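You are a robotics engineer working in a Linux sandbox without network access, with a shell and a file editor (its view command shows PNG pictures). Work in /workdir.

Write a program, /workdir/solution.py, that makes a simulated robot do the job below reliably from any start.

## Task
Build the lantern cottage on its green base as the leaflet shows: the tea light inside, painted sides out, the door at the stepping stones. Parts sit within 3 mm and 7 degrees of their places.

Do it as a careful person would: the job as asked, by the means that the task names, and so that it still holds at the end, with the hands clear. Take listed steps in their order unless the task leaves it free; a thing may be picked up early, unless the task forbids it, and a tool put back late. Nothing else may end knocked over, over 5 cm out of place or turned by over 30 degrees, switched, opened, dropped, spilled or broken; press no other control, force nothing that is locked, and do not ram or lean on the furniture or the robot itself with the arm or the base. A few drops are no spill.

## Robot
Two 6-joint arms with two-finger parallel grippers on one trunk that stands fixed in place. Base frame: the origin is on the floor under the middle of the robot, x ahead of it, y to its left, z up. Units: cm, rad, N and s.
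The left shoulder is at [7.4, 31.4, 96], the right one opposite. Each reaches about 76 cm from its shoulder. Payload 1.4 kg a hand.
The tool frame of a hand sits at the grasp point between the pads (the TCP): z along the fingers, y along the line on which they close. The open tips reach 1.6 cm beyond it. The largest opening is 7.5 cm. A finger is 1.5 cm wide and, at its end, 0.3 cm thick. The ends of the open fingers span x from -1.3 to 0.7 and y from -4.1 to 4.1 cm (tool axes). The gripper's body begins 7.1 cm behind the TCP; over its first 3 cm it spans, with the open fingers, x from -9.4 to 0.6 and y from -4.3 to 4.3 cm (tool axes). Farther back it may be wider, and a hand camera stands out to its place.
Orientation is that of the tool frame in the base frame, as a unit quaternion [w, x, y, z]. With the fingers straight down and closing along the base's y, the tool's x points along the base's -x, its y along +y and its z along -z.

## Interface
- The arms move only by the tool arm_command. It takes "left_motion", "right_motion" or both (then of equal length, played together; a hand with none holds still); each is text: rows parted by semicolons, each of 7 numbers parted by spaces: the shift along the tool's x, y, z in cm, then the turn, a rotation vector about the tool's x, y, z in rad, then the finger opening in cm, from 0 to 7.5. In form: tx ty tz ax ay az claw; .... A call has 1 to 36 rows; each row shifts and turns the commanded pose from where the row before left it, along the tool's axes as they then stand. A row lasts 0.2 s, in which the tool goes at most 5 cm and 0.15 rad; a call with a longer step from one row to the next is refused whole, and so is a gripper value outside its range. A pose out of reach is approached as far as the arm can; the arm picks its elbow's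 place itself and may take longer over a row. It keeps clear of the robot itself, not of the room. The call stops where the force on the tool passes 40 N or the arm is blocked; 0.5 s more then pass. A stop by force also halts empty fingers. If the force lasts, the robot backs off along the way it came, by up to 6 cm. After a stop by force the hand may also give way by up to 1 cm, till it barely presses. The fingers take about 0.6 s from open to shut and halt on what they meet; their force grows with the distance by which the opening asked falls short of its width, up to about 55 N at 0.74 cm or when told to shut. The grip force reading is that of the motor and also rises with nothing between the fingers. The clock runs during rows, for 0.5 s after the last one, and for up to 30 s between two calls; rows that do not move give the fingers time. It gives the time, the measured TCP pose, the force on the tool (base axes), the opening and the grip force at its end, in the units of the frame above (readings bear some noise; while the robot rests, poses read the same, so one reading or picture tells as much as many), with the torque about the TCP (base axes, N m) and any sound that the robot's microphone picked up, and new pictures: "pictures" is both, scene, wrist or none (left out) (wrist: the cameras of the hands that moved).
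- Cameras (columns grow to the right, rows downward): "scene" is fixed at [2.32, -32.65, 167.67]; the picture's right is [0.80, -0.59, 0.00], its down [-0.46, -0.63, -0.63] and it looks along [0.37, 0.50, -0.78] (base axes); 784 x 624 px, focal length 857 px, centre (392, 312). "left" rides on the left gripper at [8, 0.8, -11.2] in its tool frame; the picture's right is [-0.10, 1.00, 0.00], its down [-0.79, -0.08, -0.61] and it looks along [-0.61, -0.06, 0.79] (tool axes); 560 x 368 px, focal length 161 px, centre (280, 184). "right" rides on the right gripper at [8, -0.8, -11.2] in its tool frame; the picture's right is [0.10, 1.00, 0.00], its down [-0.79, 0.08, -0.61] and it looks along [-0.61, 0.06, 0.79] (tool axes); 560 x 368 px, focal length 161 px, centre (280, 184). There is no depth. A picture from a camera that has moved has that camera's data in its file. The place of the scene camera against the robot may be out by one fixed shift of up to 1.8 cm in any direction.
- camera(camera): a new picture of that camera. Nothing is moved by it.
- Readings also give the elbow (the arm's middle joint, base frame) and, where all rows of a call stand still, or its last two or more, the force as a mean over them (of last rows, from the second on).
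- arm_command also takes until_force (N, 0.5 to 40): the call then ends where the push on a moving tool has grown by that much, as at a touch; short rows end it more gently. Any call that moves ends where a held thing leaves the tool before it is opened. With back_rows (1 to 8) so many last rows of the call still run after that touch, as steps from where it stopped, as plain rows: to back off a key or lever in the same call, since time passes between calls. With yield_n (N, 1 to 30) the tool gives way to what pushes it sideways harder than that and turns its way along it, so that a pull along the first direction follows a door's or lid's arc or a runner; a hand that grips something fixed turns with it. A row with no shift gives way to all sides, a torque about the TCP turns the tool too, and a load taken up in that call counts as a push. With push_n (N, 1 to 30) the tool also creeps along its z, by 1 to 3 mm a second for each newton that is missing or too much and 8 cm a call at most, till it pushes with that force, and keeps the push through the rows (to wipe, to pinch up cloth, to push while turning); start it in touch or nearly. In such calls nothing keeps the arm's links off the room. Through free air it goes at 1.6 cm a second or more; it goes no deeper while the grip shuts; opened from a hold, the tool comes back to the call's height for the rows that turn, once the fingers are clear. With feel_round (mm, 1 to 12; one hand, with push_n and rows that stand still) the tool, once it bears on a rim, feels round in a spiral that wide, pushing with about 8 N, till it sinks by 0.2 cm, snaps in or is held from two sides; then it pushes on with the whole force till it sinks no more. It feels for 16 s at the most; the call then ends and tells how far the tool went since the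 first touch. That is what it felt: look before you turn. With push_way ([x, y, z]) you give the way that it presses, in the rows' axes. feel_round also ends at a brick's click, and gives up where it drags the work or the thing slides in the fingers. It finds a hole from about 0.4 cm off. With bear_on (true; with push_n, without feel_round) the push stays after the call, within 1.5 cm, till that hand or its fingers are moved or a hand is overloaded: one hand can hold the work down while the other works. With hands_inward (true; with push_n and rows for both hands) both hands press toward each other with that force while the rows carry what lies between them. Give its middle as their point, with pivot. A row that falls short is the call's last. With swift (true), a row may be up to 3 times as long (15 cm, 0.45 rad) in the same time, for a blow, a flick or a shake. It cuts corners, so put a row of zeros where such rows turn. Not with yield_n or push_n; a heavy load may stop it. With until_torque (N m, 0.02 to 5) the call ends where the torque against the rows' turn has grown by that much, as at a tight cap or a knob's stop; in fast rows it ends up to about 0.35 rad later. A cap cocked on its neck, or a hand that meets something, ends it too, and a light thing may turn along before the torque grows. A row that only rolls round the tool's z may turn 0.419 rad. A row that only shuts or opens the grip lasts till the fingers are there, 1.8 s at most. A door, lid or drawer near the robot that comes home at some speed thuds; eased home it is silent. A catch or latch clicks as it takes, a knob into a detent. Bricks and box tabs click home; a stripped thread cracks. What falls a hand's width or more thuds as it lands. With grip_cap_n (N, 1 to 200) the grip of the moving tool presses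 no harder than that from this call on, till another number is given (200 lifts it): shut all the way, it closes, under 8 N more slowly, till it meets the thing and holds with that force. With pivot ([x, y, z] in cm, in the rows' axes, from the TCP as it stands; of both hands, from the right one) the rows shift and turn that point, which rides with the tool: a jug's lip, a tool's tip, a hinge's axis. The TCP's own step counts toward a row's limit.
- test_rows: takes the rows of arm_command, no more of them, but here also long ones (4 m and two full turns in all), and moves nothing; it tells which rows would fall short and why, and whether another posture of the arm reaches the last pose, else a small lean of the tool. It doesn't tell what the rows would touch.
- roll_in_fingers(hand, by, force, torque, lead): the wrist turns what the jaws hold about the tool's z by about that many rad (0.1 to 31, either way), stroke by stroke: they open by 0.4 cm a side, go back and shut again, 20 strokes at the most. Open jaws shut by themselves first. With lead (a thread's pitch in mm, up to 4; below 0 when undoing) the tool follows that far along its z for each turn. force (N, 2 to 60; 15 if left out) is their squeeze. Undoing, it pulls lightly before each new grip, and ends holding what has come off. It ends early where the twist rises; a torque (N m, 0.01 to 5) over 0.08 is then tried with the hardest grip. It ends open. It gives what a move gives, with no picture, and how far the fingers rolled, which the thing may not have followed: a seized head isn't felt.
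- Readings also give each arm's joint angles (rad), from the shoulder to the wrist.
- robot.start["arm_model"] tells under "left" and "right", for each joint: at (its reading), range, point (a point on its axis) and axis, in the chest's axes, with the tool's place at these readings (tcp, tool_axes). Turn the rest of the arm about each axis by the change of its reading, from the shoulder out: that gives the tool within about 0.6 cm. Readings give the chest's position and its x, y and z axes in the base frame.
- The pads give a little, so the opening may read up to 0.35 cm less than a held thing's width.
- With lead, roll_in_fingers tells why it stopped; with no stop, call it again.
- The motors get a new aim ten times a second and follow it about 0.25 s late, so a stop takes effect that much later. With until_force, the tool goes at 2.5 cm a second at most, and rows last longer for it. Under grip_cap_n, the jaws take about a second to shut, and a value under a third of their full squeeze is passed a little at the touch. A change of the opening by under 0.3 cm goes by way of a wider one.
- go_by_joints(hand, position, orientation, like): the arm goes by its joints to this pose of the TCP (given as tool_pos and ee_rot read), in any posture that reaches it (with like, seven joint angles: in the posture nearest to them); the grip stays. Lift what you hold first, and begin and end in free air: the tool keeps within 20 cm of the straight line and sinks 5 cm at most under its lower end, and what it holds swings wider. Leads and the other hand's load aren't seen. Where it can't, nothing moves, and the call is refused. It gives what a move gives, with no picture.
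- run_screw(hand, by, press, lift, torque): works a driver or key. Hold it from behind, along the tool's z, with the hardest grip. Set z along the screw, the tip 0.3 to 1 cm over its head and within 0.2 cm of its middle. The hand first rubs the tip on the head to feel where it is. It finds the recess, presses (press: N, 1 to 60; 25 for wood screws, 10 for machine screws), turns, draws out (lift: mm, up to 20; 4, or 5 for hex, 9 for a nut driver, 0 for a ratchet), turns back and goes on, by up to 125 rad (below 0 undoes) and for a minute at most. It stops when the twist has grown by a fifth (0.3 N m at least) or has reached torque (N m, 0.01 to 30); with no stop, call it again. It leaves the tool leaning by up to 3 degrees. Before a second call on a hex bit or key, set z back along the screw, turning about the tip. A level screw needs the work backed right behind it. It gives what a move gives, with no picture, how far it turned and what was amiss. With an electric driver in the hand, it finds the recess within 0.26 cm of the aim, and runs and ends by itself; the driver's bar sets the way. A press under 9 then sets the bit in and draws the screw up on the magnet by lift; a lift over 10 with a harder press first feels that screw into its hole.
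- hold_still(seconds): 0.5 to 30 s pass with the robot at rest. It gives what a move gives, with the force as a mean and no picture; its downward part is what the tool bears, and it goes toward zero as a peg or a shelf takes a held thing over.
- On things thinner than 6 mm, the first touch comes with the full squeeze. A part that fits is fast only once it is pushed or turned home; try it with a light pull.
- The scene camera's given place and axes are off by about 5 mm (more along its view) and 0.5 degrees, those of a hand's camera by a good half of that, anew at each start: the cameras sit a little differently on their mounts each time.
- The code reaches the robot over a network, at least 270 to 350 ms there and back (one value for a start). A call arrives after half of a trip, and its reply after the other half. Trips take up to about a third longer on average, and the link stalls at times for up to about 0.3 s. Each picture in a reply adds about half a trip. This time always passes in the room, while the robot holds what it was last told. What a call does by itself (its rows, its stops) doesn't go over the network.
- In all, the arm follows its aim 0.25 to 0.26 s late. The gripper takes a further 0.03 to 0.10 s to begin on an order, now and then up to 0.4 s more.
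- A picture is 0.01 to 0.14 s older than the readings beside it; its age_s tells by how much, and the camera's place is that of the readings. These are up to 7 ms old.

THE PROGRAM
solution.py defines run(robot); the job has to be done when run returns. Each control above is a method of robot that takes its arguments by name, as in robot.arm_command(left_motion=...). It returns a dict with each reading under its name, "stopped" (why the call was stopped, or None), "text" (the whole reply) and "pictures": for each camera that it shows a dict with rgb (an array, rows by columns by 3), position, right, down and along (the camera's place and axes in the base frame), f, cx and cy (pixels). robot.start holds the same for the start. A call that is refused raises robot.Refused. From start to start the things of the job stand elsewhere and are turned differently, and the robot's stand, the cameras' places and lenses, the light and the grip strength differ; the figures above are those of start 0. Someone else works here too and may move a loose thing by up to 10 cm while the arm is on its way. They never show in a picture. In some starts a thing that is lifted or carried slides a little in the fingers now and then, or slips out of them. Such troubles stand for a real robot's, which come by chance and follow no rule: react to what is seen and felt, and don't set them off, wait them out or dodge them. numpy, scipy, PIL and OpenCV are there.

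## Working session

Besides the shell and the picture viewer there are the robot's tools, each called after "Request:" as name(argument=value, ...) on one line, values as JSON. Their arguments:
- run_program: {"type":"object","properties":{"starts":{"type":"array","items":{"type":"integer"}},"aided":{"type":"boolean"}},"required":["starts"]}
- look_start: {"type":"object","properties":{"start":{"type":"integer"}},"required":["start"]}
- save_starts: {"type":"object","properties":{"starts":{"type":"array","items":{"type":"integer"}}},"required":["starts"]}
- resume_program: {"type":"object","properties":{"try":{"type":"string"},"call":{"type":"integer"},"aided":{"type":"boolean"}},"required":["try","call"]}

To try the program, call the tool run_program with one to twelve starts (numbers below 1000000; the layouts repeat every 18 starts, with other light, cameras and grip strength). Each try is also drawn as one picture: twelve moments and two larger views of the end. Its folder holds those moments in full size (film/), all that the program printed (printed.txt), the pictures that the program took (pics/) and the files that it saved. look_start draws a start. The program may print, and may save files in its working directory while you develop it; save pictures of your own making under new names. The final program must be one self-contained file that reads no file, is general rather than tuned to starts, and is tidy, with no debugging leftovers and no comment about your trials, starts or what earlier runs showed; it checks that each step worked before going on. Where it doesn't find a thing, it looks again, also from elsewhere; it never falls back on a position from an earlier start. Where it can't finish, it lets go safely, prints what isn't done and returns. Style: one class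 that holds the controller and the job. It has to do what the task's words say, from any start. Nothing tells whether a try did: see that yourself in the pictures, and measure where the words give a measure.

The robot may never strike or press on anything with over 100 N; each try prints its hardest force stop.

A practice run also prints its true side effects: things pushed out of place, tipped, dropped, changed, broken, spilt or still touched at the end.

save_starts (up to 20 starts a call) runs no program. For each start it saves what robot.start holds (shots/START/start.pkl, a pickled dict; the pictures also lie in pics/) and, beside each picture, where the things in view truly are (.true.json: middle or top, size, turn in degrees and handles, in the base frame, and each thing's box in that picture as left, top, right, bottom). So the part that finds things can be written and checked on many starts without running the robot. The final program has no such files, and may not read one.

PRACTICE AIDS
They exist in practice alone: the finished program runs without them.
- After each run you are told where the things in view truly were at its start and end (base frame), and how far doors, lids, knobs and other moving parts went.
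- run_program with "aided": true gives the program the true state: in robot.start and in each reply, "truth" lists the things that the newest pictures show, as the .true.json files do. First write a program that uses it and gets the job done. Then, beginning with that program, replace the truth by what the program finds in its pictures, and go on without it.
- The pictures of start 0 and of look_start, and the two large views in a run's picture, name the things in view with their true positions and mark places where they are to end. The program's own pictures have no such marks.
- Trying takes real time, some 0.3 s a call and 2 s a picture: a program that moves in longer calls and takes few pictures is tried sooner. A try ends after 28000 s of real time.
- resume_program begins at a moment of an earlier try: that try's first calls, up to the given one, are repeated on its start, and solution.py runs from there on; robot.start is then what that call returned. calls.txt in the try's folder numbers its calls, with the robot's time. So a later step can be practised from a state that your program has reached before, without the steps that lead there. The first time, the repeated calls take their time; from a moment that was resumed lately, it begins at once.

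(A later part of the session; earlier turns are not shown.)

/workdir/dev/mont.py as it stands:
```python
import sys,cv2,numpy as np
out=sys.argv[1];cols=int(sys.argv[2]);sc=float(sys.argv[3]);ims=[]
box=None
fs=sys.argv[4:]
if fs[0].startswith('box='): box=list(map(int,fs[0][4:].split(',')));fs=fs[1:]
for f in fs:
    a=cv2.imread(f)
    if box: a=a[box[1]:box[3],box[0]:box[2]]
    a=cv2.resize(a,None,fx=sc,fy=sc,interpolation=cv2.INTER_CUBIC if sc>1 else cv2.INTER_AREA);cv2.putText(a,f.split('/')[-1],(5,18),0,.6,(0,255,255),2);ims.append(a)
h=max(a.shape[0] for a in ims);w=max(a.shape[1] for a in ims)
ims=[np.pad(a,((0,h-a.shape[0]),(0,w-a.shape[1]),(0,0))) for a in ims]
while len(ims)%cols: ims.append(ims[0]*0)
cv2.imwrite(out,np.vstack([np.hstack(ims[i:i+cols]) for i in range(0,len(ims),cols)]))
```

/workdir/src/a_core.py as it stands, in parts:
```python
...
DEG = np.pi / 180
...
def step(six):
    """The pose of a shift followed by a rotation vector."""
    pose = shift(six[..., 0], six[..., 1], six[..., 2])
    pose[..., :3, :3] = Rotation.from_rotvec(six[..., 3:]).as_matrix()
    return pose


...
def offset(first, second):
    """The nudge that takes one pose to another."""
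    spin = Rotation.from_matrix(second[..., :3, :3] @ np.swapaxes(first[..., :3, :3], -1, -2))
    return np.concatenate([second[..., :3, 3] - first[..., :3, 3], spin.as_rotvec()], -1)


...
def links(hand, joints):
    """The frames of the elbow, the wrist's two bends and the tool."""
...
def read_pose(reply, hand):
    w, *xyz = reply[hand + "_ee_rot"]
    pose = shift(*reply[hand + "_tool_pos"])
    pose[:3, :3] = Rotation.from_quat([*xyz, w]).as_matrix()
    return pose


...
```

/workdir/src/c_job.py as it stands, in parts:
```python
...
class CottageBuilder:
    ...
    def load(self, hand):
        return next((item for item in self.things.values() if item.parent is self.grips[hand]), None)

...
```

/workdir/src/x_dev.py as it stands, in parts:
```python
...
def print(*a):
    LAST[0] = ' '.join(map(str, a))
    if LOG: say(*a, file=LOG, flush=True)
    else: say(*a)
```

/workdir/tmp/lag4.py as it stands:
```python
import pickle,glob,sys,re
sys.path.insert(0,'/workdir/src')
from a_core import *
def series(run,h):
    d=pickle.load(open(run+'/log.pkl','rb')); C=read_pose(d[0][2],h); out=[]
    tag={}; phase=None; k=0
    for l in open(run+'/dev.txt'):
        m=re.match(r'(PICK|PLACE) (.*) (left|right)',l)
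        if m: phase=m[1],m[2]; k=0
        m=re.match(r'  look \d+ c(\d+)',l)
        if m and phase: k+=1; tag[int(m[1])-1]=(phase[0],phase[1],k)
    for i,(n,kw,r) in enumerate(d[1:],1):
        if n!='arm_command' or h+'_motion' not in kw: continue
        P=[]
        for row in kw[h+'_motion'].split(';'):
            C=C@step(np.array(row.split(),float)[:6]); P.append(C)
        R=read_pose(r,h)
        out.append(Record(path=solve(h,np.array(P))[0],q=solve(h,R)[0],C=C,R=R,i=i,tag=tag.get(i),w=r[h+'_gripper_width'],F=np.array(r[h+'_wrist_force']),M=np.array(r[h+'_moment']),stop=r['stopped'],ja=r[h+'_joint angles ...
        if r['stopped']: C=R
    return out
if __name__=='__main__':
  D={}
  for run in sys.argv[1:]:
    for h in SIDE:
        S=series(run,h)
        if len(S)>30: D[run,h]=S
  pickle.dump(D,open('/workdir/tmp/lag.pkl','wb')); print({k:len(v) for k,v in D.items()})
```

```bash
cd /workdir && python tmp/v.py 011_start7 66 72 rltg | cut -c1-200; cd runs/011_start7; python ../../dev/mont.py ../../tmp/m.png 2 0.6 look068.jpg look070.jpg look077.jpg look079.jpg
```

```text
 66 c159 g[-.12 .05 .08 0.1 -1.1 0.2] r[-1.4 -1.5 1.6 9.8 0.1 -0.3] l[.07 .14 -.24 0.3 -0.1 0.1]
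 67 c161 g[-.13 .04 .08 0.1 -1.1 0.2] r[-.88 -1.1 .65 9.9 0.4 -0.1] l[-.09 .03 .23 0.3 0.1 0.2]
 68 c163 g[-.43 .05 -.52 0.0 10.6 0.2] r[.57 .19 1.9 11.4 10.6 1.1] l[-.89 -.64 -.06 -0.9 1.9 0.5]
   caught False looks 2
  T (47.8 5.9 78.2 -179 0 75.2 81.3) (47.9 -2.3 79 1 11 75.8 82.1)
RESULT W1 held
  T (47.9 5.9 78.2 -179 0 75.2 81.3) (47.7 -2.8 81.7 1 10 78.6 84.9)
PLACE W1 right way 2 c164
 69 c166 g[-.44 .04 -.52 0.1 10.2 0.2] r[-1.4 -1.6 4.4 9.8 0.1 -0.0] l[.13 -.06 -.24 0.1 0.3 0.1]
 70 c168 g[-.52 .02 -.51 0.1 11.3 0.1] r[-1.1 -1.4 1.9 9.7 1.7 0.1] l[.12 -.07 -.30 0.3 0.2 -0.0]
 71 c170 g[-.46 .01 -.47 0.0 10.5 0.1] r[-1.2 -1.4 1.8 10.9 -0.6 0.2] l[-.23 -.40 -1.0 -0.6 0.7 -0.1]
 72 c172 g[-.44 .03 -.48 0.1 10.3 0.2] r[-1.2 -1.4 1.7 14.3 -3.4 0.4] l[-1.8 -2.0 -2.6 -4.6 4.6 -0.2]
```

View /workdir/tmp/m.png

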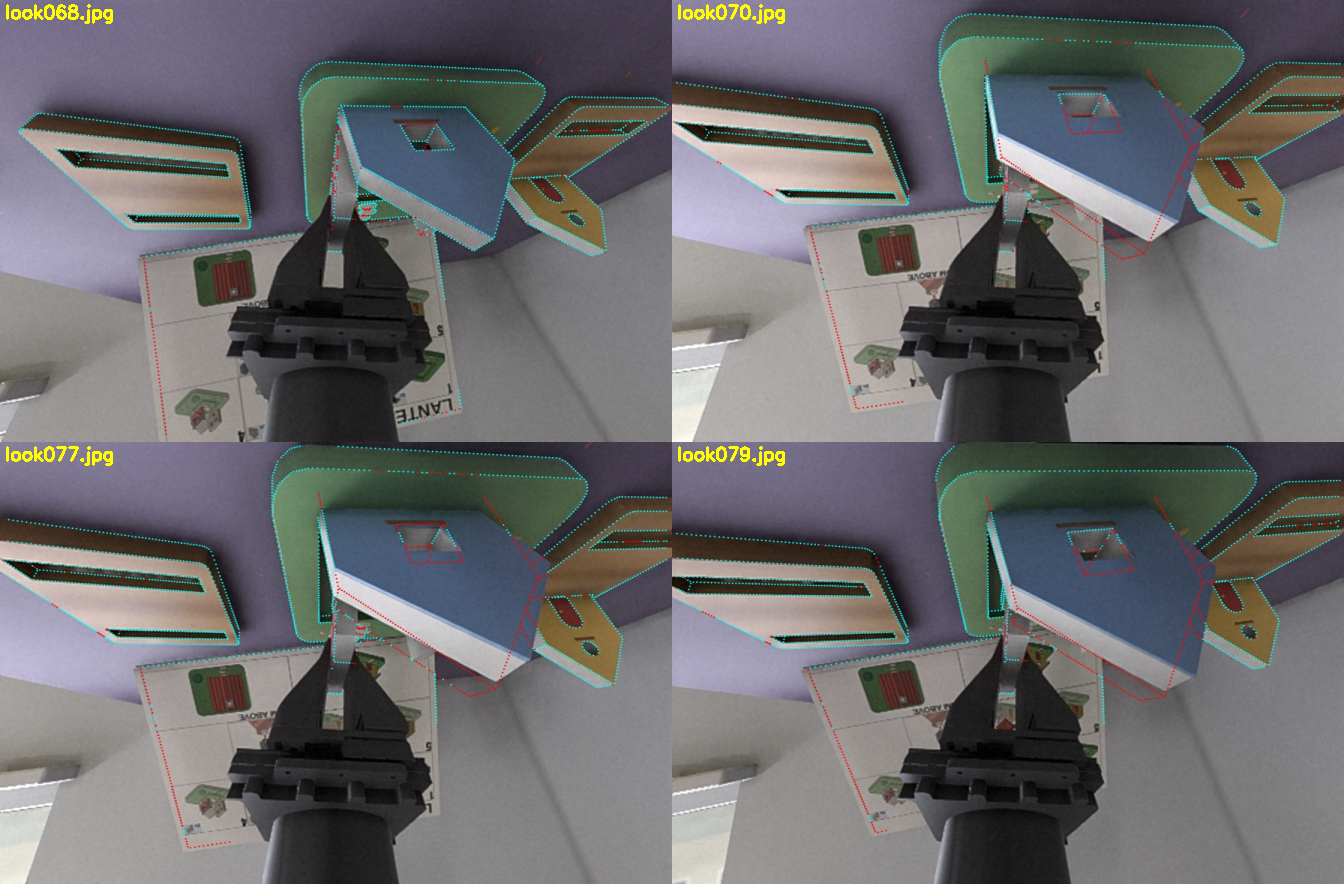

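```bash
cd /workdir && grep "plan door gable" runs/011_start0/dev.txt | head -4; python tmp/v.py 011_start0 77 100 rltg | cut -c1-160; echo; python tmp/v.py 011_start11 0 400 L | grep -n "PLACE\|False" | awk '/False/{print p" -> "$0}{p=$0}'
```

```text
 plan door gable left 1.4 way 3 give [5. 0. 0.] grasp [0.  0.  7.2] [-0.34  0.   -0.94] 0.2s
 plan door gable left 0.4 way 3 give [0. 0. 0.] grasp [-0.06  0.01  7.11] [-0.33 -0.   -0.94] 0.0s
 plan door gable left 1.9 way 3 give [0. 0. 0.] grasp [-0.09 -0.03  7.72] [-0.23  0.   -0.97] 0.0s
 plan door gable left 2.2 way 4 give [0. 0. 0.] grasp [-0.1  -0.04  7.71] [-0.23  0.   -0.97] 0.0s
 78 c185 g[.03 .01 -.11 0.0 -0.5 -0.0]
   width 1.15
PLACE DG left way 3 c185
 79 c188 g[.45 .02 -.48 0.0 -8.3 0.1] r[-1.6 1.9 3.8 9.6 11.5 -0.2] l[-.07 .06 -.15 0.2 0.7 0.6]
 80 c190 g[.21 -.03 .49 0.1 -6.7 -0.2] r[-.83 1.3 .97 9.7 2.3 -0.4] l[.01 -.19 -.13 0.4 0.4 0.2]
 81 c192 g[.21 -.03 .48 -0.1 -6.6 -0.2] r[-.48 .43 .74 10.2 2.2 -0.4] l[.11 -.16 .52 -0.6 -0.0 0.3]
 82 c194 g[.20 -.03 .48 -0.1 -6.6 -0.2] r[.69 .89 .76 9.5 3.5 -0.2] l[.04 -.24 -.05 -0.7 0.3 0.1]
   caught False looks 2
  T (49.4 15.6 81.6 101 10 76 87.1)
RESULT DG held
  T (49.3 15.9 84 101 10 78.4 89.5)
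PLACE DG left way 3 c195
 83 c197 g[.20 -.03 .49 0.1 -6.6 -0.3] r[-.50 1.8 3.6 10.1 3.8 -0.6] l[.11 -.13 .31 0.3 0.2 0.6]
 84 c199 g[.22 -.03 .47 0.0 -6.8 -0.2] r[-.54 1.0 .74 10.7 3.7 -0.6] l[.25 -.12 .83 0.1 -0.7 0.3]
 85 c201 g[.22 -.03 .48 0.1 -6.7 -0.2] r[-.54 .68 1.5 9.9 3.3 -0.3] l[.17 -.13 .64 -0.0 -0.5 0.3]
 86 c203 g[.22 -.04 .48 -0.0 -6.7 -0.2] r[.20 .73 .77 9.0 3.6 -0.4] l[.24 .17 .07 -0.1 0.4 0.3]
   caught False looks 2
  T (49.3 15.1 81.6 101 9 76 87.2)
RESULT DG held
  T (49 15.2 84.3 101 10 78.7 89.9)
PLACE DG left way 4 c204
 87 c206 g[.23 -.01 .60 -0.3 -7.4 0.1] r[-.48 2.0 3.9 8.8 3.9 -0.7] l[.10 -.17 -.07 -0.3 0.8 0.3]
 88 c208 g[.22 -.02 .61 -0.3 -7.3 0.1] r[-.40 1.1 1.1 10.2 3.0 -0.8] l[.31 -.26 .52 -0.3 -0.3 0.6]
 89 c210 g[.17 -.03 .55 -0.1 -10.6 -0.1] r[-.80 .59 1.1 10.3 6.6 0.4] l[.20 -.43 .58 -0.5 -0.1 0.3]
 90 c212 g[.16 -.04 .55 -0.1 -10.6 -0.1] r[-.11 .72 .72 9.6 4.2 -0.4] l[.19 .05 -.03 0.0 0.3 0.2]
   caught False looks 2
  T (49.4 14.9 81.6 101 10 76 87.2)
RESULT DG held
  T (49 15 84.3 101 11 78.7 89.9)
PLACE DG left way 3 c213
 91 c215 g[.18 -.03 .55 -0.0 -10.6 -0.2] r[-.73 1.6 3.8 9.9 4.1 -0.3] l[.21 .02 .18 0.4 0.3 0.1]
 92 c217 g[.17 -.04 .54 -0.1 -10.7 -0.2] r[-.49 .93 .95 10.5 3.5 -0.4] l[.38 -.09 .65 0.1 -0.6 0.2]
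 93 c219 g[.17 -.03 .56 -0.1 -10.5 -0.2] r[-.55 .67 1.3 9.8 3.5 -0.6] l[.32 -.04 .68 -0.0 -0.4 0.5]
 94 c221 g[.17 -.03 .55 -0.1 -10.7 -0.2] r[.32 .94 .71 9.2 3.9 -0.3] l[.20 .06 .07 0.1 0.5 0.2]
   caught False looks 2
  T (49.5 15.3 81.6 101 10 76 87.2)
RESULT DG held
  T (49.2 15.4 84.4 101 10 78.8 90.0)
PLACE DG left way 4 c222
 95 c224 g[.17 -.03 .54 -0.1 -10.6 -0.2] r[-.77 1.7 4.0 9.5 3.5 -0.5] l[.13 .04 -.07 -0.1 0.5 -0.1]
 96 c226 g[.17 -.04 .56 0.0 -10.7 -0.2] r[-.38 .92 1.0 10.3 3.1 -0.3] l[.39 -.22 .61 -0.4 -0.4 0.2]
 97 c228 g[.16 -.04 .57 0.0 -10.6 -0.2] r[-.36 .80 1.5 9.8 3.2 0.0] l[.21 -.27 .47 -0.6 -0.3 0.2]
 98 c230 g[.16 -.04 .56 -0.1 -10.7 -0.2] r[.15 .78 .69 9.3 4.1 -0.5] l[.23 .00 -.08 -0.1 0.5 0.1]
   caught False looks 2
  T (49.3 15.2 81.6 100 10 76 87.2)
RESULT DG held
  T (49.1 15.3 84.4 100 10 78.8 90.0)
PLACE DG left way 5 c231
 99 c233 g[.17 -.03 .55 -0.0 -10.6 -0.2] r[-.49 2.1 4.0 9.5 3.5 -0.8] l[-.10 -.20 -.04 0.1 0.4 0.4]
 100 c235 g[.17 -.04 .55 -0.1 -10.6 -0.2] r[-.43 1.2 1.2 10.2 3.3 -0.4] l[.09 -.25 .40 -0.2 -0.2 0.2]

24:PLACE WG left way 4 c56 -> 26:   sunk False
38:PLACE WG left way 3 c110 -> 40:   sunk False
42:PLACE WG left way 9 c122 -> 43:   caught False looks 2
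55:PLACE W1 left way 9 c168 -> 56:   caught False looks 5
64:PLACE W2 left way 0 c207 -> 65:   caught False looks 5
71:PLACE W2 left way 0 c237 -> 72:   caught False looks 5
```

```bash
cd /workdir && cat > tmp/lag7.py <<'EOF'
import pickle,sys
sys.path.insert(0,'/workdir/src')
from a_core import *
from scipy.optimize import least_squares
np.set_printoptions(precision=2,suppress=True,linewidth=220)
D=pickle.load(open('/workdir/tmp/lag.pkl','rb'))
def states(S,F):
    s=np.zeros(6); out=[]; last=S[0].path[0]
    for m in S:
        for q in m.path: s=np.clip(s+q-last,-F,F); last=q
        out.append(s)
    return np.array(out)
def pairs(key,S):
    ok=[]
    for i in range(1,len(S)):
        s,p=S[i],S[i-1]
        if key==('runs/011_start7','right') and s.i>165: continue
        if key==('runs/011_start2','left') and s.i>250: continue
        if s.tag and p.tag and not s.stop and not p.stop and ((s.tag[0]=='PICK' and s.w>4 and s.tag[2]>=2) or (s.tag[0]=='PLACE' and s.tag[2] in (2,3))): ok.append(i)
    return np.array(ok,int)
def res(key,F,cart=False):
    S=D[key]; i=pairs(key,S); st=states(S,F); lag=np.array([s.path[-1]-s.q for s in S]); r=(lag[i]-lag[i-1])-(st[i]-st[i-1])
    if not cart: return r/DEG
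    q=np.array([S[k].q for k in i]); return offset(links(key[1],q)[3],links(key[1],q+r)[3])
for key in D:
    if len(pairs(key,D[key]))<8: continue
    best=np.zeros(6); grid=np.arange(0,1.0,.05)
    E=np.array([np.sqrt((res(key,np.full(6,f*DEG))**2).mean(0)) for f in grid]); best=grid[E.argmin(0)]
    print(key,len(pairs(key,D[key])),'F',best,'rms0',E[0],'->',E.min(0))
for F in ([0]*6,[.17,.4,.35,.35,.3,.3],[.2,.35,.3,.3,.25,.25]):
    R=np.concatenate([res(k,np.array(F)*DEG,True) for k in D if len(pairs(k,D[k]))>7]); print(F,np.sqrt((R[:,:3]**2).mean(0)),np.percentile(np.abs(R[:,:3]),95,axis=0))
EOF
python tmp/lag7.py
```

```text
('runs/011_start0', 'left') 67 F [0.15 0.5  0.45 0.3  0.4  0.2 ] rms0 [0.15 0.74 0.93 0.64 0.26 0.27] -> [0.12 0.43 0.77 0.53 0.19 0.19]
('runs/011_start0', 'right') 8 F [0.15 0.4  0.2  0.   0.05 0.15] rms0 [0.18 0.49 0.33 0.35 0.15 0.24] -> [0.15 0.17 0.31 0.35 0.14 0.18]
('runs/011_start11', 'left') 58 F [0.15 0.35 0.4  0.5  0.25 0.2 ] rms0 [0.21 0.39 0.68 0.51 0.31 0.32] -> [0.17 0.26 0.53 0.38 0.21 0.21]
('runs/011_start12', 'left') 43 F [0.15 0.35 0.15 0.1  0.2  0.15] rms0 [0.21 0.38 0.55 0.43 0.27 0.29] -> [0.16 0.32 0.53 0.42 0.2  0.23]
('runs/011_start2', 'left') 40 F [0.2  0.35 0.05 0.15 0.15 0.3 ] rms0 [0.13 0.45 0.36 0.42 0.27 0.24] -> [0.1  0.21 0.36 0.41 0.19 0.19]
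('runs/011_start7', 'left') 16 F [0.15 0.2  0.2  0.25 0.2  0.15] rms0 [0.14 0.26 0.54 0.49 0.25 0.26] -> [0.11 0.24 0.44 0.42 0.2  0.15]
('runs/011_start7', 'right') 14 F [0.1  0.2  0.1  0.4  0.15 0.25] rms0 [0.14 0.27 0.45 0.52 0.23 0.36] -> [0.12 0.18 0.42 0.48 0.18 0.19]
[0, 0, 0, 0, 0, 0] [0.15 0.11 0.3 ] [0.29 0.21 0.63]
[0.17, 0.4, 0.35, 0.35, 0.3, 0.3] [0.13 0.12 0.16] [0.28 0.22 0.32]
[0.2, 0.35, 0.3, 0.3, 0.25, 0.25] [0.12 0.11 0.15] [0.25 0.23 0.3 ]
```

```bash
cd /workdir && cat > tmp/lag8.py <<'EOF'
import pickle,sys
sys.path.insert(0,'/workdir/src')
from a_core import *
np.set_printoptions(precision=2,suppress=True,linewidth=220)
D=pickle.load(open('/workdir/tmp/lag.pkl','rb'))
for run,h,top in (('runs/011_start12','left',999),('runs/011_start11','left',999),('runs/011_start7','right',540),('runs/011_start0','left',345)):
  d=pickle.load(open(run+'/log.pkl','rb')); free={s.i for s in D[run,h] if s.tag and s.tag[2]==2 and s.i<top}
  for a,b in ((9,9),(2,3),(2,4),(3,3),(3,4),(4,4),(1,9),(2,9)):
    C=read_pose(d[0][2],h); out=[]
    for i,(n,kw,r) in enumerate(d[1:],1):
        if n!='arm_command' or h+'_motion' not in kw: continue
        for row in kw[h+'_motion'].split(';'):
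            v=np.array(row.split(),float)[:6]; C=C@step(np.r_[v[:3].round(a),v[3:].round(b)])
        if i in free: out.append(offset(read_pose(r,h),C)*[1,1,1,57,57,57])
    print(run[5:],a,b,np.sqrt(np.mean(np.square(out),0)))
EOF
python tmp/lag8.py
```

```text
011_start12 9 9 [0.26 0.15 0.29 0.55 0.49 0.23]
011_start12 2 3 [0.22 0.17 0.3  0.84 0.49 0.56]
011_start12 2 4 [0.15 0.15 0.27 0.54 0.5  0.23]
011_start12 3 3 [0.36 0.21 0.33 0.84 0.49 0.56]
011_start12 3 4 [0.27 0.15 0.3  0.54 0.5  0.23]
011_start12 4 4 [0.26 0.15 0.29 0.54 0.5  0.23]
011_start12 1 9 [2.46 0.52 1.88 0.55 0.49 0.23]
011_start12 2 9 [0.15 0.15 0.27 0.55 0.49 0.23]
011_start11 9 9 [0.23 0.19 0.25 0.36 0.36 0.27]
011_start11 2 3 [0.21 0.16 0.25 1.02 0.48 0.5 ]
011_start11 2 4 [0.18 0.13 0.21 0.33 0.38 0.26]
011_start11 3 3 [0.18 0.17 0.28 1.02 0.48 0.5 ]
011_start11 3 4 [0.24 0.19 0.24 0.33 0.38 0.26]
011_start11 4 4 [0.24 0.2  0.24 0.33 0.38 0.26]
011_start11 1 9 [0.61 2.55 5.22 0.36 0.36 0.27]
011_start11 2 9 [0.17 0.13 0.21 0.36 0.36 0.27]
011_start7 9 9 [0.16 0.24 0.48 0.29 0.36 0.2 ]
011_start7 2 3 [0.15 0.15 0.42 0.61 1.05 0.4 ]
011_start7 2 4 [0.11 0.16 0.34 0.34 0.34 0.28]
011_start7 3 3 [0.2  0.34 0.54 0.61 1.05 0.4 ]
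011_start7 3 4 [0.16 0.24 0.45 0.34 0.34 0.28]
011_start7 4 4 [0.16 0.25 0.44 0.34 0.34 0.28]
011_start7 1 9 [2.69 2.89 1.19 0.29 0.36 0.2 ]
011_start7 2 9 [0.1  0.17 0.37 0.29 0.36 0.2 ]
011_start0 9 9 [0.18 0.23 0.44 0.26 0.44 0.27]
011_start0 2 3 [0.19 0.2  0.54 0.89 0.59 0.41]
011_start0 2 4 [0.14 0.19 0.48 0.26 0.41 0.25]
011_start0 3 3 [0.24 0.25 0.51 0.89 0.59 0.41]
011_start0 3 4 [0.18 0.23 0.43 0.26 0.41 0.25]
011_start0 4 4 [0.18 0.23 0.43 0.26 0.41 0.25]
011_start0 1 9 [1.86 3.45 1.19 0.26 0.44 0.27]
011_start0 2 9 [0.14 0.18 0.48 0.26 0.44 0.27]
```

```bash
cd /workdir && sed -i "s/C=C@step(np.array(row.split(),float)\[:6\]); P.append(C)/v=np.array(row.split(),float)[:6]; C=C@step(np.r_[v[:3].round(2),v[3:].round(4)]); P.append(C)/" tmp/lag4.py && python tmp/lag4.py runs/011_start* >/dev/null && python tmp/lag7.py | tail -3 && cat >> tmp/lag7.py <<'EOF'
print('cartesian play')
def cres(key,F):
    S=D[key]; i=pairs(key,S); s=np.zeros(3); st=[]; last=links(key[1],S[0].path[0])[3][:3,3]
    for m in S:
        for p in links(key[1],m.path)[3][:,:3,3]: s=np.clip(s+p-last,-F,F); last=p
        st.append(s)
    st=np.array(st); lag=np.array([s.C[:3,3]-s.R[:3,3] for s in S]); return (lag[i]-lag[i-1])-(st[i]-st[i-1])
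for F in ([.05,.05,.2],[.1,.1,.3],[.1,.1,.4]):
    R=np.concatenate([cres(k,np.array(F)) for k in D if len(pairs(k,D[k]))>7]); print(F,np.sqrt((R**2).mean(0)))
F=np.array([.17,.35,.3,.3,.25,.22])*DEG
print('absolute: lag - play by load, joint space and cartesian')
for key,S in D.items():
    st=states(S,F); rows={}
    for s,p in zip(S,st):
        if key==('runs/011_start7','right') and s.i>165 or key==('runs/011_start2','left') and s.i>250 or key[0][-2:]=='t0' and s.i>345: continue
        if not s.tag: continue
        k='empty' if s.tag[0]=='PICK' and s.w>4 else s.tag[1].split()[-1] if s.tag[0]=='PLACE' and s.tag[2]<3 else None
        if k: rows.setdefault(k,[]).append(np.r_[(s.path[-1]-s.q-p)/DEG,offset(s.R,links(key[1],s.path[-1]-p)[3])[:3]])
    for k,r in rows.items():
        if len(r)>3: print(key[0][9:],key[1][0],k.ljust(7),len(r),np.mean(r,0),np.std(r,0))
EOF
python tmp/lag7.py | sed -n '/cartesian play/,$p'
```

```text
[0, 0, 0, 0, 0, 0] [0.15 0.11 0.3 ] [0.29 0.21 0.63]
[0.17, 0.4, 0.35, 0.35, 0.3, 0.3] [0.13 0.12 0.16] [0.29 0.22 0.33]
[0.2, 0.35, 0.3, 0.3, 0.25, 0.25] [0.12 0.11 0.15] [0.24 0.23 0.3 ]
cartesian play
[0.05, 0.05, 0.2] [0.14 0.11 0.3 ]
[0.1, 0.1, 0.3] [0.15 0.12 0.3 ]
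[0.1, 0.1, 0.4] [0.15 0.12 0.31]
absolute: lag - play by load, joint space and cartesian
start0 l empty   16 [-0.03  0.22 -0.61  0.59  0.11  0.15  0.05  0.07  0.08] [0.13 0.28 0.52 0.43 0.15 0.22 0.17 0.09 0.16]
start0 l light   4 [ 0.02  0.04 -0.39  0.27  0.11  0.17  0.1  -0.01  0.13] [0.07 0.08 0.2  0.22 0.17 0.17 0.1  0.03 0.04]
start0 l wall    8 [ 0.06 -0.01 -0.51  0.34  0.17  0.05  0.18  0.03  0.23] [0.07 0.14 0.25 0.3  0.11 0.11 0.09 0.08 0.06]
start0 l gable   32 [-0.05  0.57 -1.9   1.29  0.21  0.1   0.1  -0.01  0.35] [0.11 0.55 0.98 0.56 0.13 0.21 0.1  0.09 0.15]
start0 r gable   6 [-0.16 -0.42 -0.29 -0.53  0.26 -0.03  0.35  0.25  0.66] [0.17 0.21 0.22 0.26 0.08 0.2  0.12 0.13 0.12]
start11 l empty   24 [-0.15  0.1  -0.51  0.62  0.16  0.12  0.03 -0.06  0.13] [0.21 0.43 0.64 0.54 0.29 0.3  0.14 0.09 0.17]
start11 l light   4 [-0.06  0.03 -0.18  0.02 -0.03  0.05  0.06 -0.07  0.05] [0.07 0.16 0.31 0.25 0.08 0.19 0.04 0.06 0.05]
start11 l gable   16 [-0.03 -0.01 -0.73  0.29  0.18 -0.13  0.29 -0.04  0.39] [0.17 0.26 0.4  0.43 0.33 0.26 0.08 0.14 0.14]
start11 l wall    14 [-0.08 -0.11 -0.49  0.28  0.16 -0.17  0.22 -0.08  0.3 ] [0.22 0.26 0.32 0.34 0.35 0.13 0.11 0.1  0.1 ]
start11 l roof    4 [-0.11  0.15 -1.39  0.64  0.4   0.2   0.39 -0.08  0.55] [0.05 0.1  0.19 0.33 0.06 0.02 0.07 0.05 0.12]
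start11 l chimney 4 [-0.43  0.54 -1.14  1.01  0.53  0.18  0.05 -0.22  0.1 ] [0.12 0.09 0.14 0.14 0.15 0.16 0.04 0.08 0.08]
start12 l empty   21 [ 0.1   0.13 -0.37  0.38 -0.22  0.03  0.02  0.01  0.03] [0.13 0.3  0.46 0.34 0.19 0.17 0.09 0.12 0.13]
start12 l light   4 [-0.02 -0.12 -0.08 -0.11 -0.09 -0.03  0.1  -0.08  0.12] [0.03 0.04 0.19 0.18 0.17 0.14 0.11 0.03 0.06]
start12 l gable   8 [ 0.13 -0.27 -0.47  0.01 -0.18 -0.1   0.24 -0.1   0.55] [0.07 0.33 0.29 0.77 0.32 0.18 0.22 0.08 0.21]
start12 l wall    8 [ 0.08 -0.07 -0.46  0.23 -0.35  0.01  0.19 -0.09  0.27] [0.13 0.17 0.3  0.22 0.11 0.15 0.12 0.09 0.08]
start12 l roof    4 [ 0.38 -0.34 -0.98  0.69 -0.78 -0.36  0.26 -0.03  0.69] [0.2  0.17 0.34 0.29 0.15 0.22 0.06 0.14 0.07]
start12 l chimney 6 [ 0.38  0.23 -0.78  0.66 -0.72 -0.42  0.11  0.02  0.21] [0.14 0.21 0.46 0.34 0.19 0.18 0.09 0.09 0.12]
start2 l empty   15 [-0.02  0.24 -0.23  0.35 -0.17 -0.12 -0.07  0.01 -0.1 ] [0.1  0.32 0.57 0.33 0.1  0.16 0.13 0.08 0.08]
start2 l light   6 [ 0.01 -0.16 -0.02 -0.06 -0.19 -0.07  0.05 -0.07  0.15] [0.06 0.19 0.27 0.26 0.1  0.25 0.06 0.04 0.13]
start2 l gable   14 [ 0.07 -0.31 -0.46 -0.36 -0.15  0.08  0.39 -0.18  0.63] [0.08 0.16 0.25 0.35 0.25 0.19 0.06 0.06 0.14]
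start2 l wall    10 [ 0.07 -0.   -0.47  0.16 -0.32 -0.22  0.15 -0.08  0.24] [0.09 0.23 0.38 0.4  0.18 0.2  0.08 0.09 0.09]
start7 l empty   9 [ 0.03  0.17 -0.41  0.35  0.05  0.04  0.06  0.04  0.05] [0.06 0.13 0.26 0.18 0.15 0.13 0.1  0.06 0.11]
start7 l light   4 [ 0.    0.34 -0.83  0.5   0.03  0.02  0.1  -0.05  0.08] [0.06 0.08 0.36 0.36 0.15 0.12 0.03 0.03 0.11]
start7 l wall    4 [ 0.02  0.22 -0.73  0.26  0.05  0.07  0.22 -0.08  0.15] [0.14 0.21 0.33 0.31 0.14 0.2  0.08 0.08 0.08]
start7 l gable   9 [-0.03 -0.   -0.14  0.12  0.11  0.26  0.05 -0.03  0.05] [0.09 0.17 0.29 0.18 0.12 0.09 0.12 0.1  0.13]
start7 r empty   9 [ 0.02  0.26 -0.43  0.4   0.05  0.08  0.04  0.01 -0.02] [0.12 0.11 0.33 0.28 0.21 0.21 0.09 0.06 0.09]
start7 r gable   4 [-0.01 -0.16 -0.35 -0.54  0.33 -0.06  0.3   0.3   0.44] [0.07 0.19 0.22 0.24 0.16 0.15 0.03 0.08 0.14]
start7 r wall    5 [-0.04  0.14 -0.74  0.32  0.13  0.07  0.24  0.08  0.26] [0.11 0.18 0.13 0.37 0.14 0.12 0.11 0.14 0.11]
```

```bash
cd /workdir && f(){ awk -v p="$2" '/look [0-9]/{n=$2} $0~p{print n}' runs/011_start$1/dev.txt; }; for s in 11 0; do for n in $(f $s "sunk False"); do echo "== start $s"; python tmp/v.py 011_start$s $((n-2)) $n rltg | head -8| grep -v RESULT; done; done; n=$(f 2 "sunk False" | head -1);  python tmp/v.py 011_start2 $((n-2)) $n rltg | head -7; n=$(f 11 "caught False looks 5" | head -1);  python tmp/v.py 011_start11 $((n-4)) $n rltg | head -7; grep -A12 "slipped" runs/011_start0/dev.txt | cut -c1-150 | sed -n '1,14p'
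```

```text
== start 11
 27 c65 g[-.05 -.04 -.39 -0.0 0.2 -0.2] r[.06 -.41 .61 -12.1 -4.9 0.2] l[-.58 -.57 -.53 -0.8 1.2 -0.5]
 28 c67 g[-.06 -.05 -.36 -0.1 -0.1 -0.2] r[.06 -.07 .09 -12.7 -4.8 0.3] l[-.85 -.58 -.02 -0.9 1.6 -0.6]
   caught True looks 3
  T (52.4 19.4 81.3 94 3 76 86.6)
 29 c70 g[-.06 -.05 -.36 -0.1 0.2 -0.2] r[.67 1.0 .78 -3.4 0.0 -0.5] l[.65 .40 -.99 0.3 -0.7 0.2]
   sunk False
  T (52.4 19.4 81.3 95 3 76 86.6)
== start 11
 49 c116 g[-.13 -.06 .05 -0.1 -0.1 -0.4] r[-1.0 -1.1 .97 -9.7 -3.6 0.1] l[.26 -.06 -.00 0.1 -0.5 -0.2]
 50 c118 g[-.13 -.05 .05 -0.1 -0.3 -0.4] r[.13 -.09 -.21 -11.1 -4.3 -0.1] l[-.30 -.47 .28 -0.9 0.6 -0.5]
   caught True looks 2
  T (53 19.7 81.4 94 1 76 86.7)
 51 c121 g[-.13 -.05 .06 -0.1 -0.1 -0.4] r[.51 .50 .63 0.2 -0.0 -0.0] l[.32 .27 -.92 0.2 -0.3 -0.3]
   sunk False
  T (53.2 19.8 81.4 95 1 76 86.7)
== start 0
 33 c79 g[-.27 -.02 -.08 -0.2 -0.2 -0.0] r[-.62 -.84 .74 9.1 3.1 -0.3] l[.37 .13 .59 1.2 -1.3 0.2]
 34 c81 g[-.20 -.02 -.10 -0.1 0.5 -0.1] r[.21 -.04 .44 11.8 4.1 0.4] l[.04 -.42 .28 -0.3 0.2 -0.4]
   caught True looks 2
  T (39.2 12.1 81.3 -80 1 76 86.6)
 35 c84 g[-.28 -.01 -.05 -0.1 -0.2 -0.1] r[.07 -.17 .79 0.7 0.5 -0.9] l[-.05 .07 -1.1 0.2 0.6 0.5]
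   sunk False
  T (39.4 12.5 81.3 -80 1 76 86.6)
 16 c39 g[.03 .01 .01 -0.1 -0.4 0.0] r[-.81 -.18 .58 -0.7 9.8 0.2] l[.10 -.16 .49 -0.4 -0.7 -0.1]
 17 c41 g[.01 -.00 .05 -0.0 -0.4 0.0] r[.02 .07 .25 0.7 10.7 0.7] l[-.39 -.24 .27 -0.1 0.2 -0.5]
   caught True looks 2
  T (52.3 11.8 77.9 8 0 76 79.7)
 18 c44 g[.04 .01 .05 -0.0 -0.3 0.0] r[.36 .64 .77 0.8 -0.0 -0.6] l[-.03 .47 -.95 0.5 0.3 0.4]
   sunk False
  T (52.7 11.8 77.8 8 1 75.9 79.7)
 74 c174 g[-.39 -.03 -.09 -0.1 -0.8 -0.1] r[-.89 -.76 1.0 -10.1 -0.8 0.1] l[.38 -.09 .07 -0.0 -0.5 -0.5]
 75 c176 g[-.38 -.03 -.12 -0.0 -0.9 -0.1] r[.05 -.18 .25 -11.5 -0.4 -1.0] l[.88 .54 .00 1.3 -0.7 0.3]
 76 c178 g[-.39 -.03 -.10 -0.1 -0.8 -0.1] r[.06 -.19 .21 -12.4 0.1 -1.0] l[.79 .90 .02 2.1 -0.9 0.5]
 77 c180 g[-.38 -.03 -.11 -0.0 -0.8 -0.2] r[.05 -.19 .21 -13.1 0.3 -1.0] l[.71 1.3 .02 2.7 -1.1 0.7]
 78 c182 g[-.38 -.03 -.12 -0.1 -0.9 -0.1] r[.05 -.19 .22 -13.8 0.3 -1.1] l[.68 1.7 .02 3.4 -1.1 0.9]
   caught False looks 5
  T (46.7 36.4 77.7 -102 0 74.7 80.8) (49.7 16.8 78.5 4 15 75.4 81.6)
the roof slipped out of the fingers
   find roof (13,) {} merit 108 at [44.46 52.25 74.17] moved [-1.39 0.41 0.17 1.06 0.04 -119.04]
  look 151 c353 t651 surp [0.00 0.21 0.19 0.24 0.34 0.64]   1.3s
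 plan roof left 1.4 way 0 give [  0.   0. -15.] grasp [0.   0.   7.95] [-0.   -0.17 -0.98] 0.1s
PICK roof left c353
  look 152 c355 t660 surp [0.06 -0.01 0.05 0.06 0.25 0.08]   0.1s
  look 153 c357 t663 surp [0.01 -0.03 0.02 0.06 0.14 0.01]   0.1s
  look 154 c359 t665 surp [0.00 -0.00 -0.01 0.03 0.14 0.00]   0.2s
  look 155 c362 t669 surp [0.00 0.00 0.00 0.00 0.00 0.00] grip [-0.10 -0.02 -0.06 -0.34 0.15 -0.75] roof 406 0.91  0.1s
   width 1.36
 plan roof left 0.0 way 0 give [0. 0. 0.] grasp [0.02 0.09 7.87] [-0.01 -0.18 -0.98] 0.0s
PLACE roof left way 0 c362
  look 156 c364 t677 surp [0.01 0.17 -0.06 0.25 -0.40 0.06] grip [-0.11 -0.03 -0.05 -0.25 0.13 -0.64] rel [0.49 0.11 3.60 0.47 -0.58 0.27] lag [0.19 -
```

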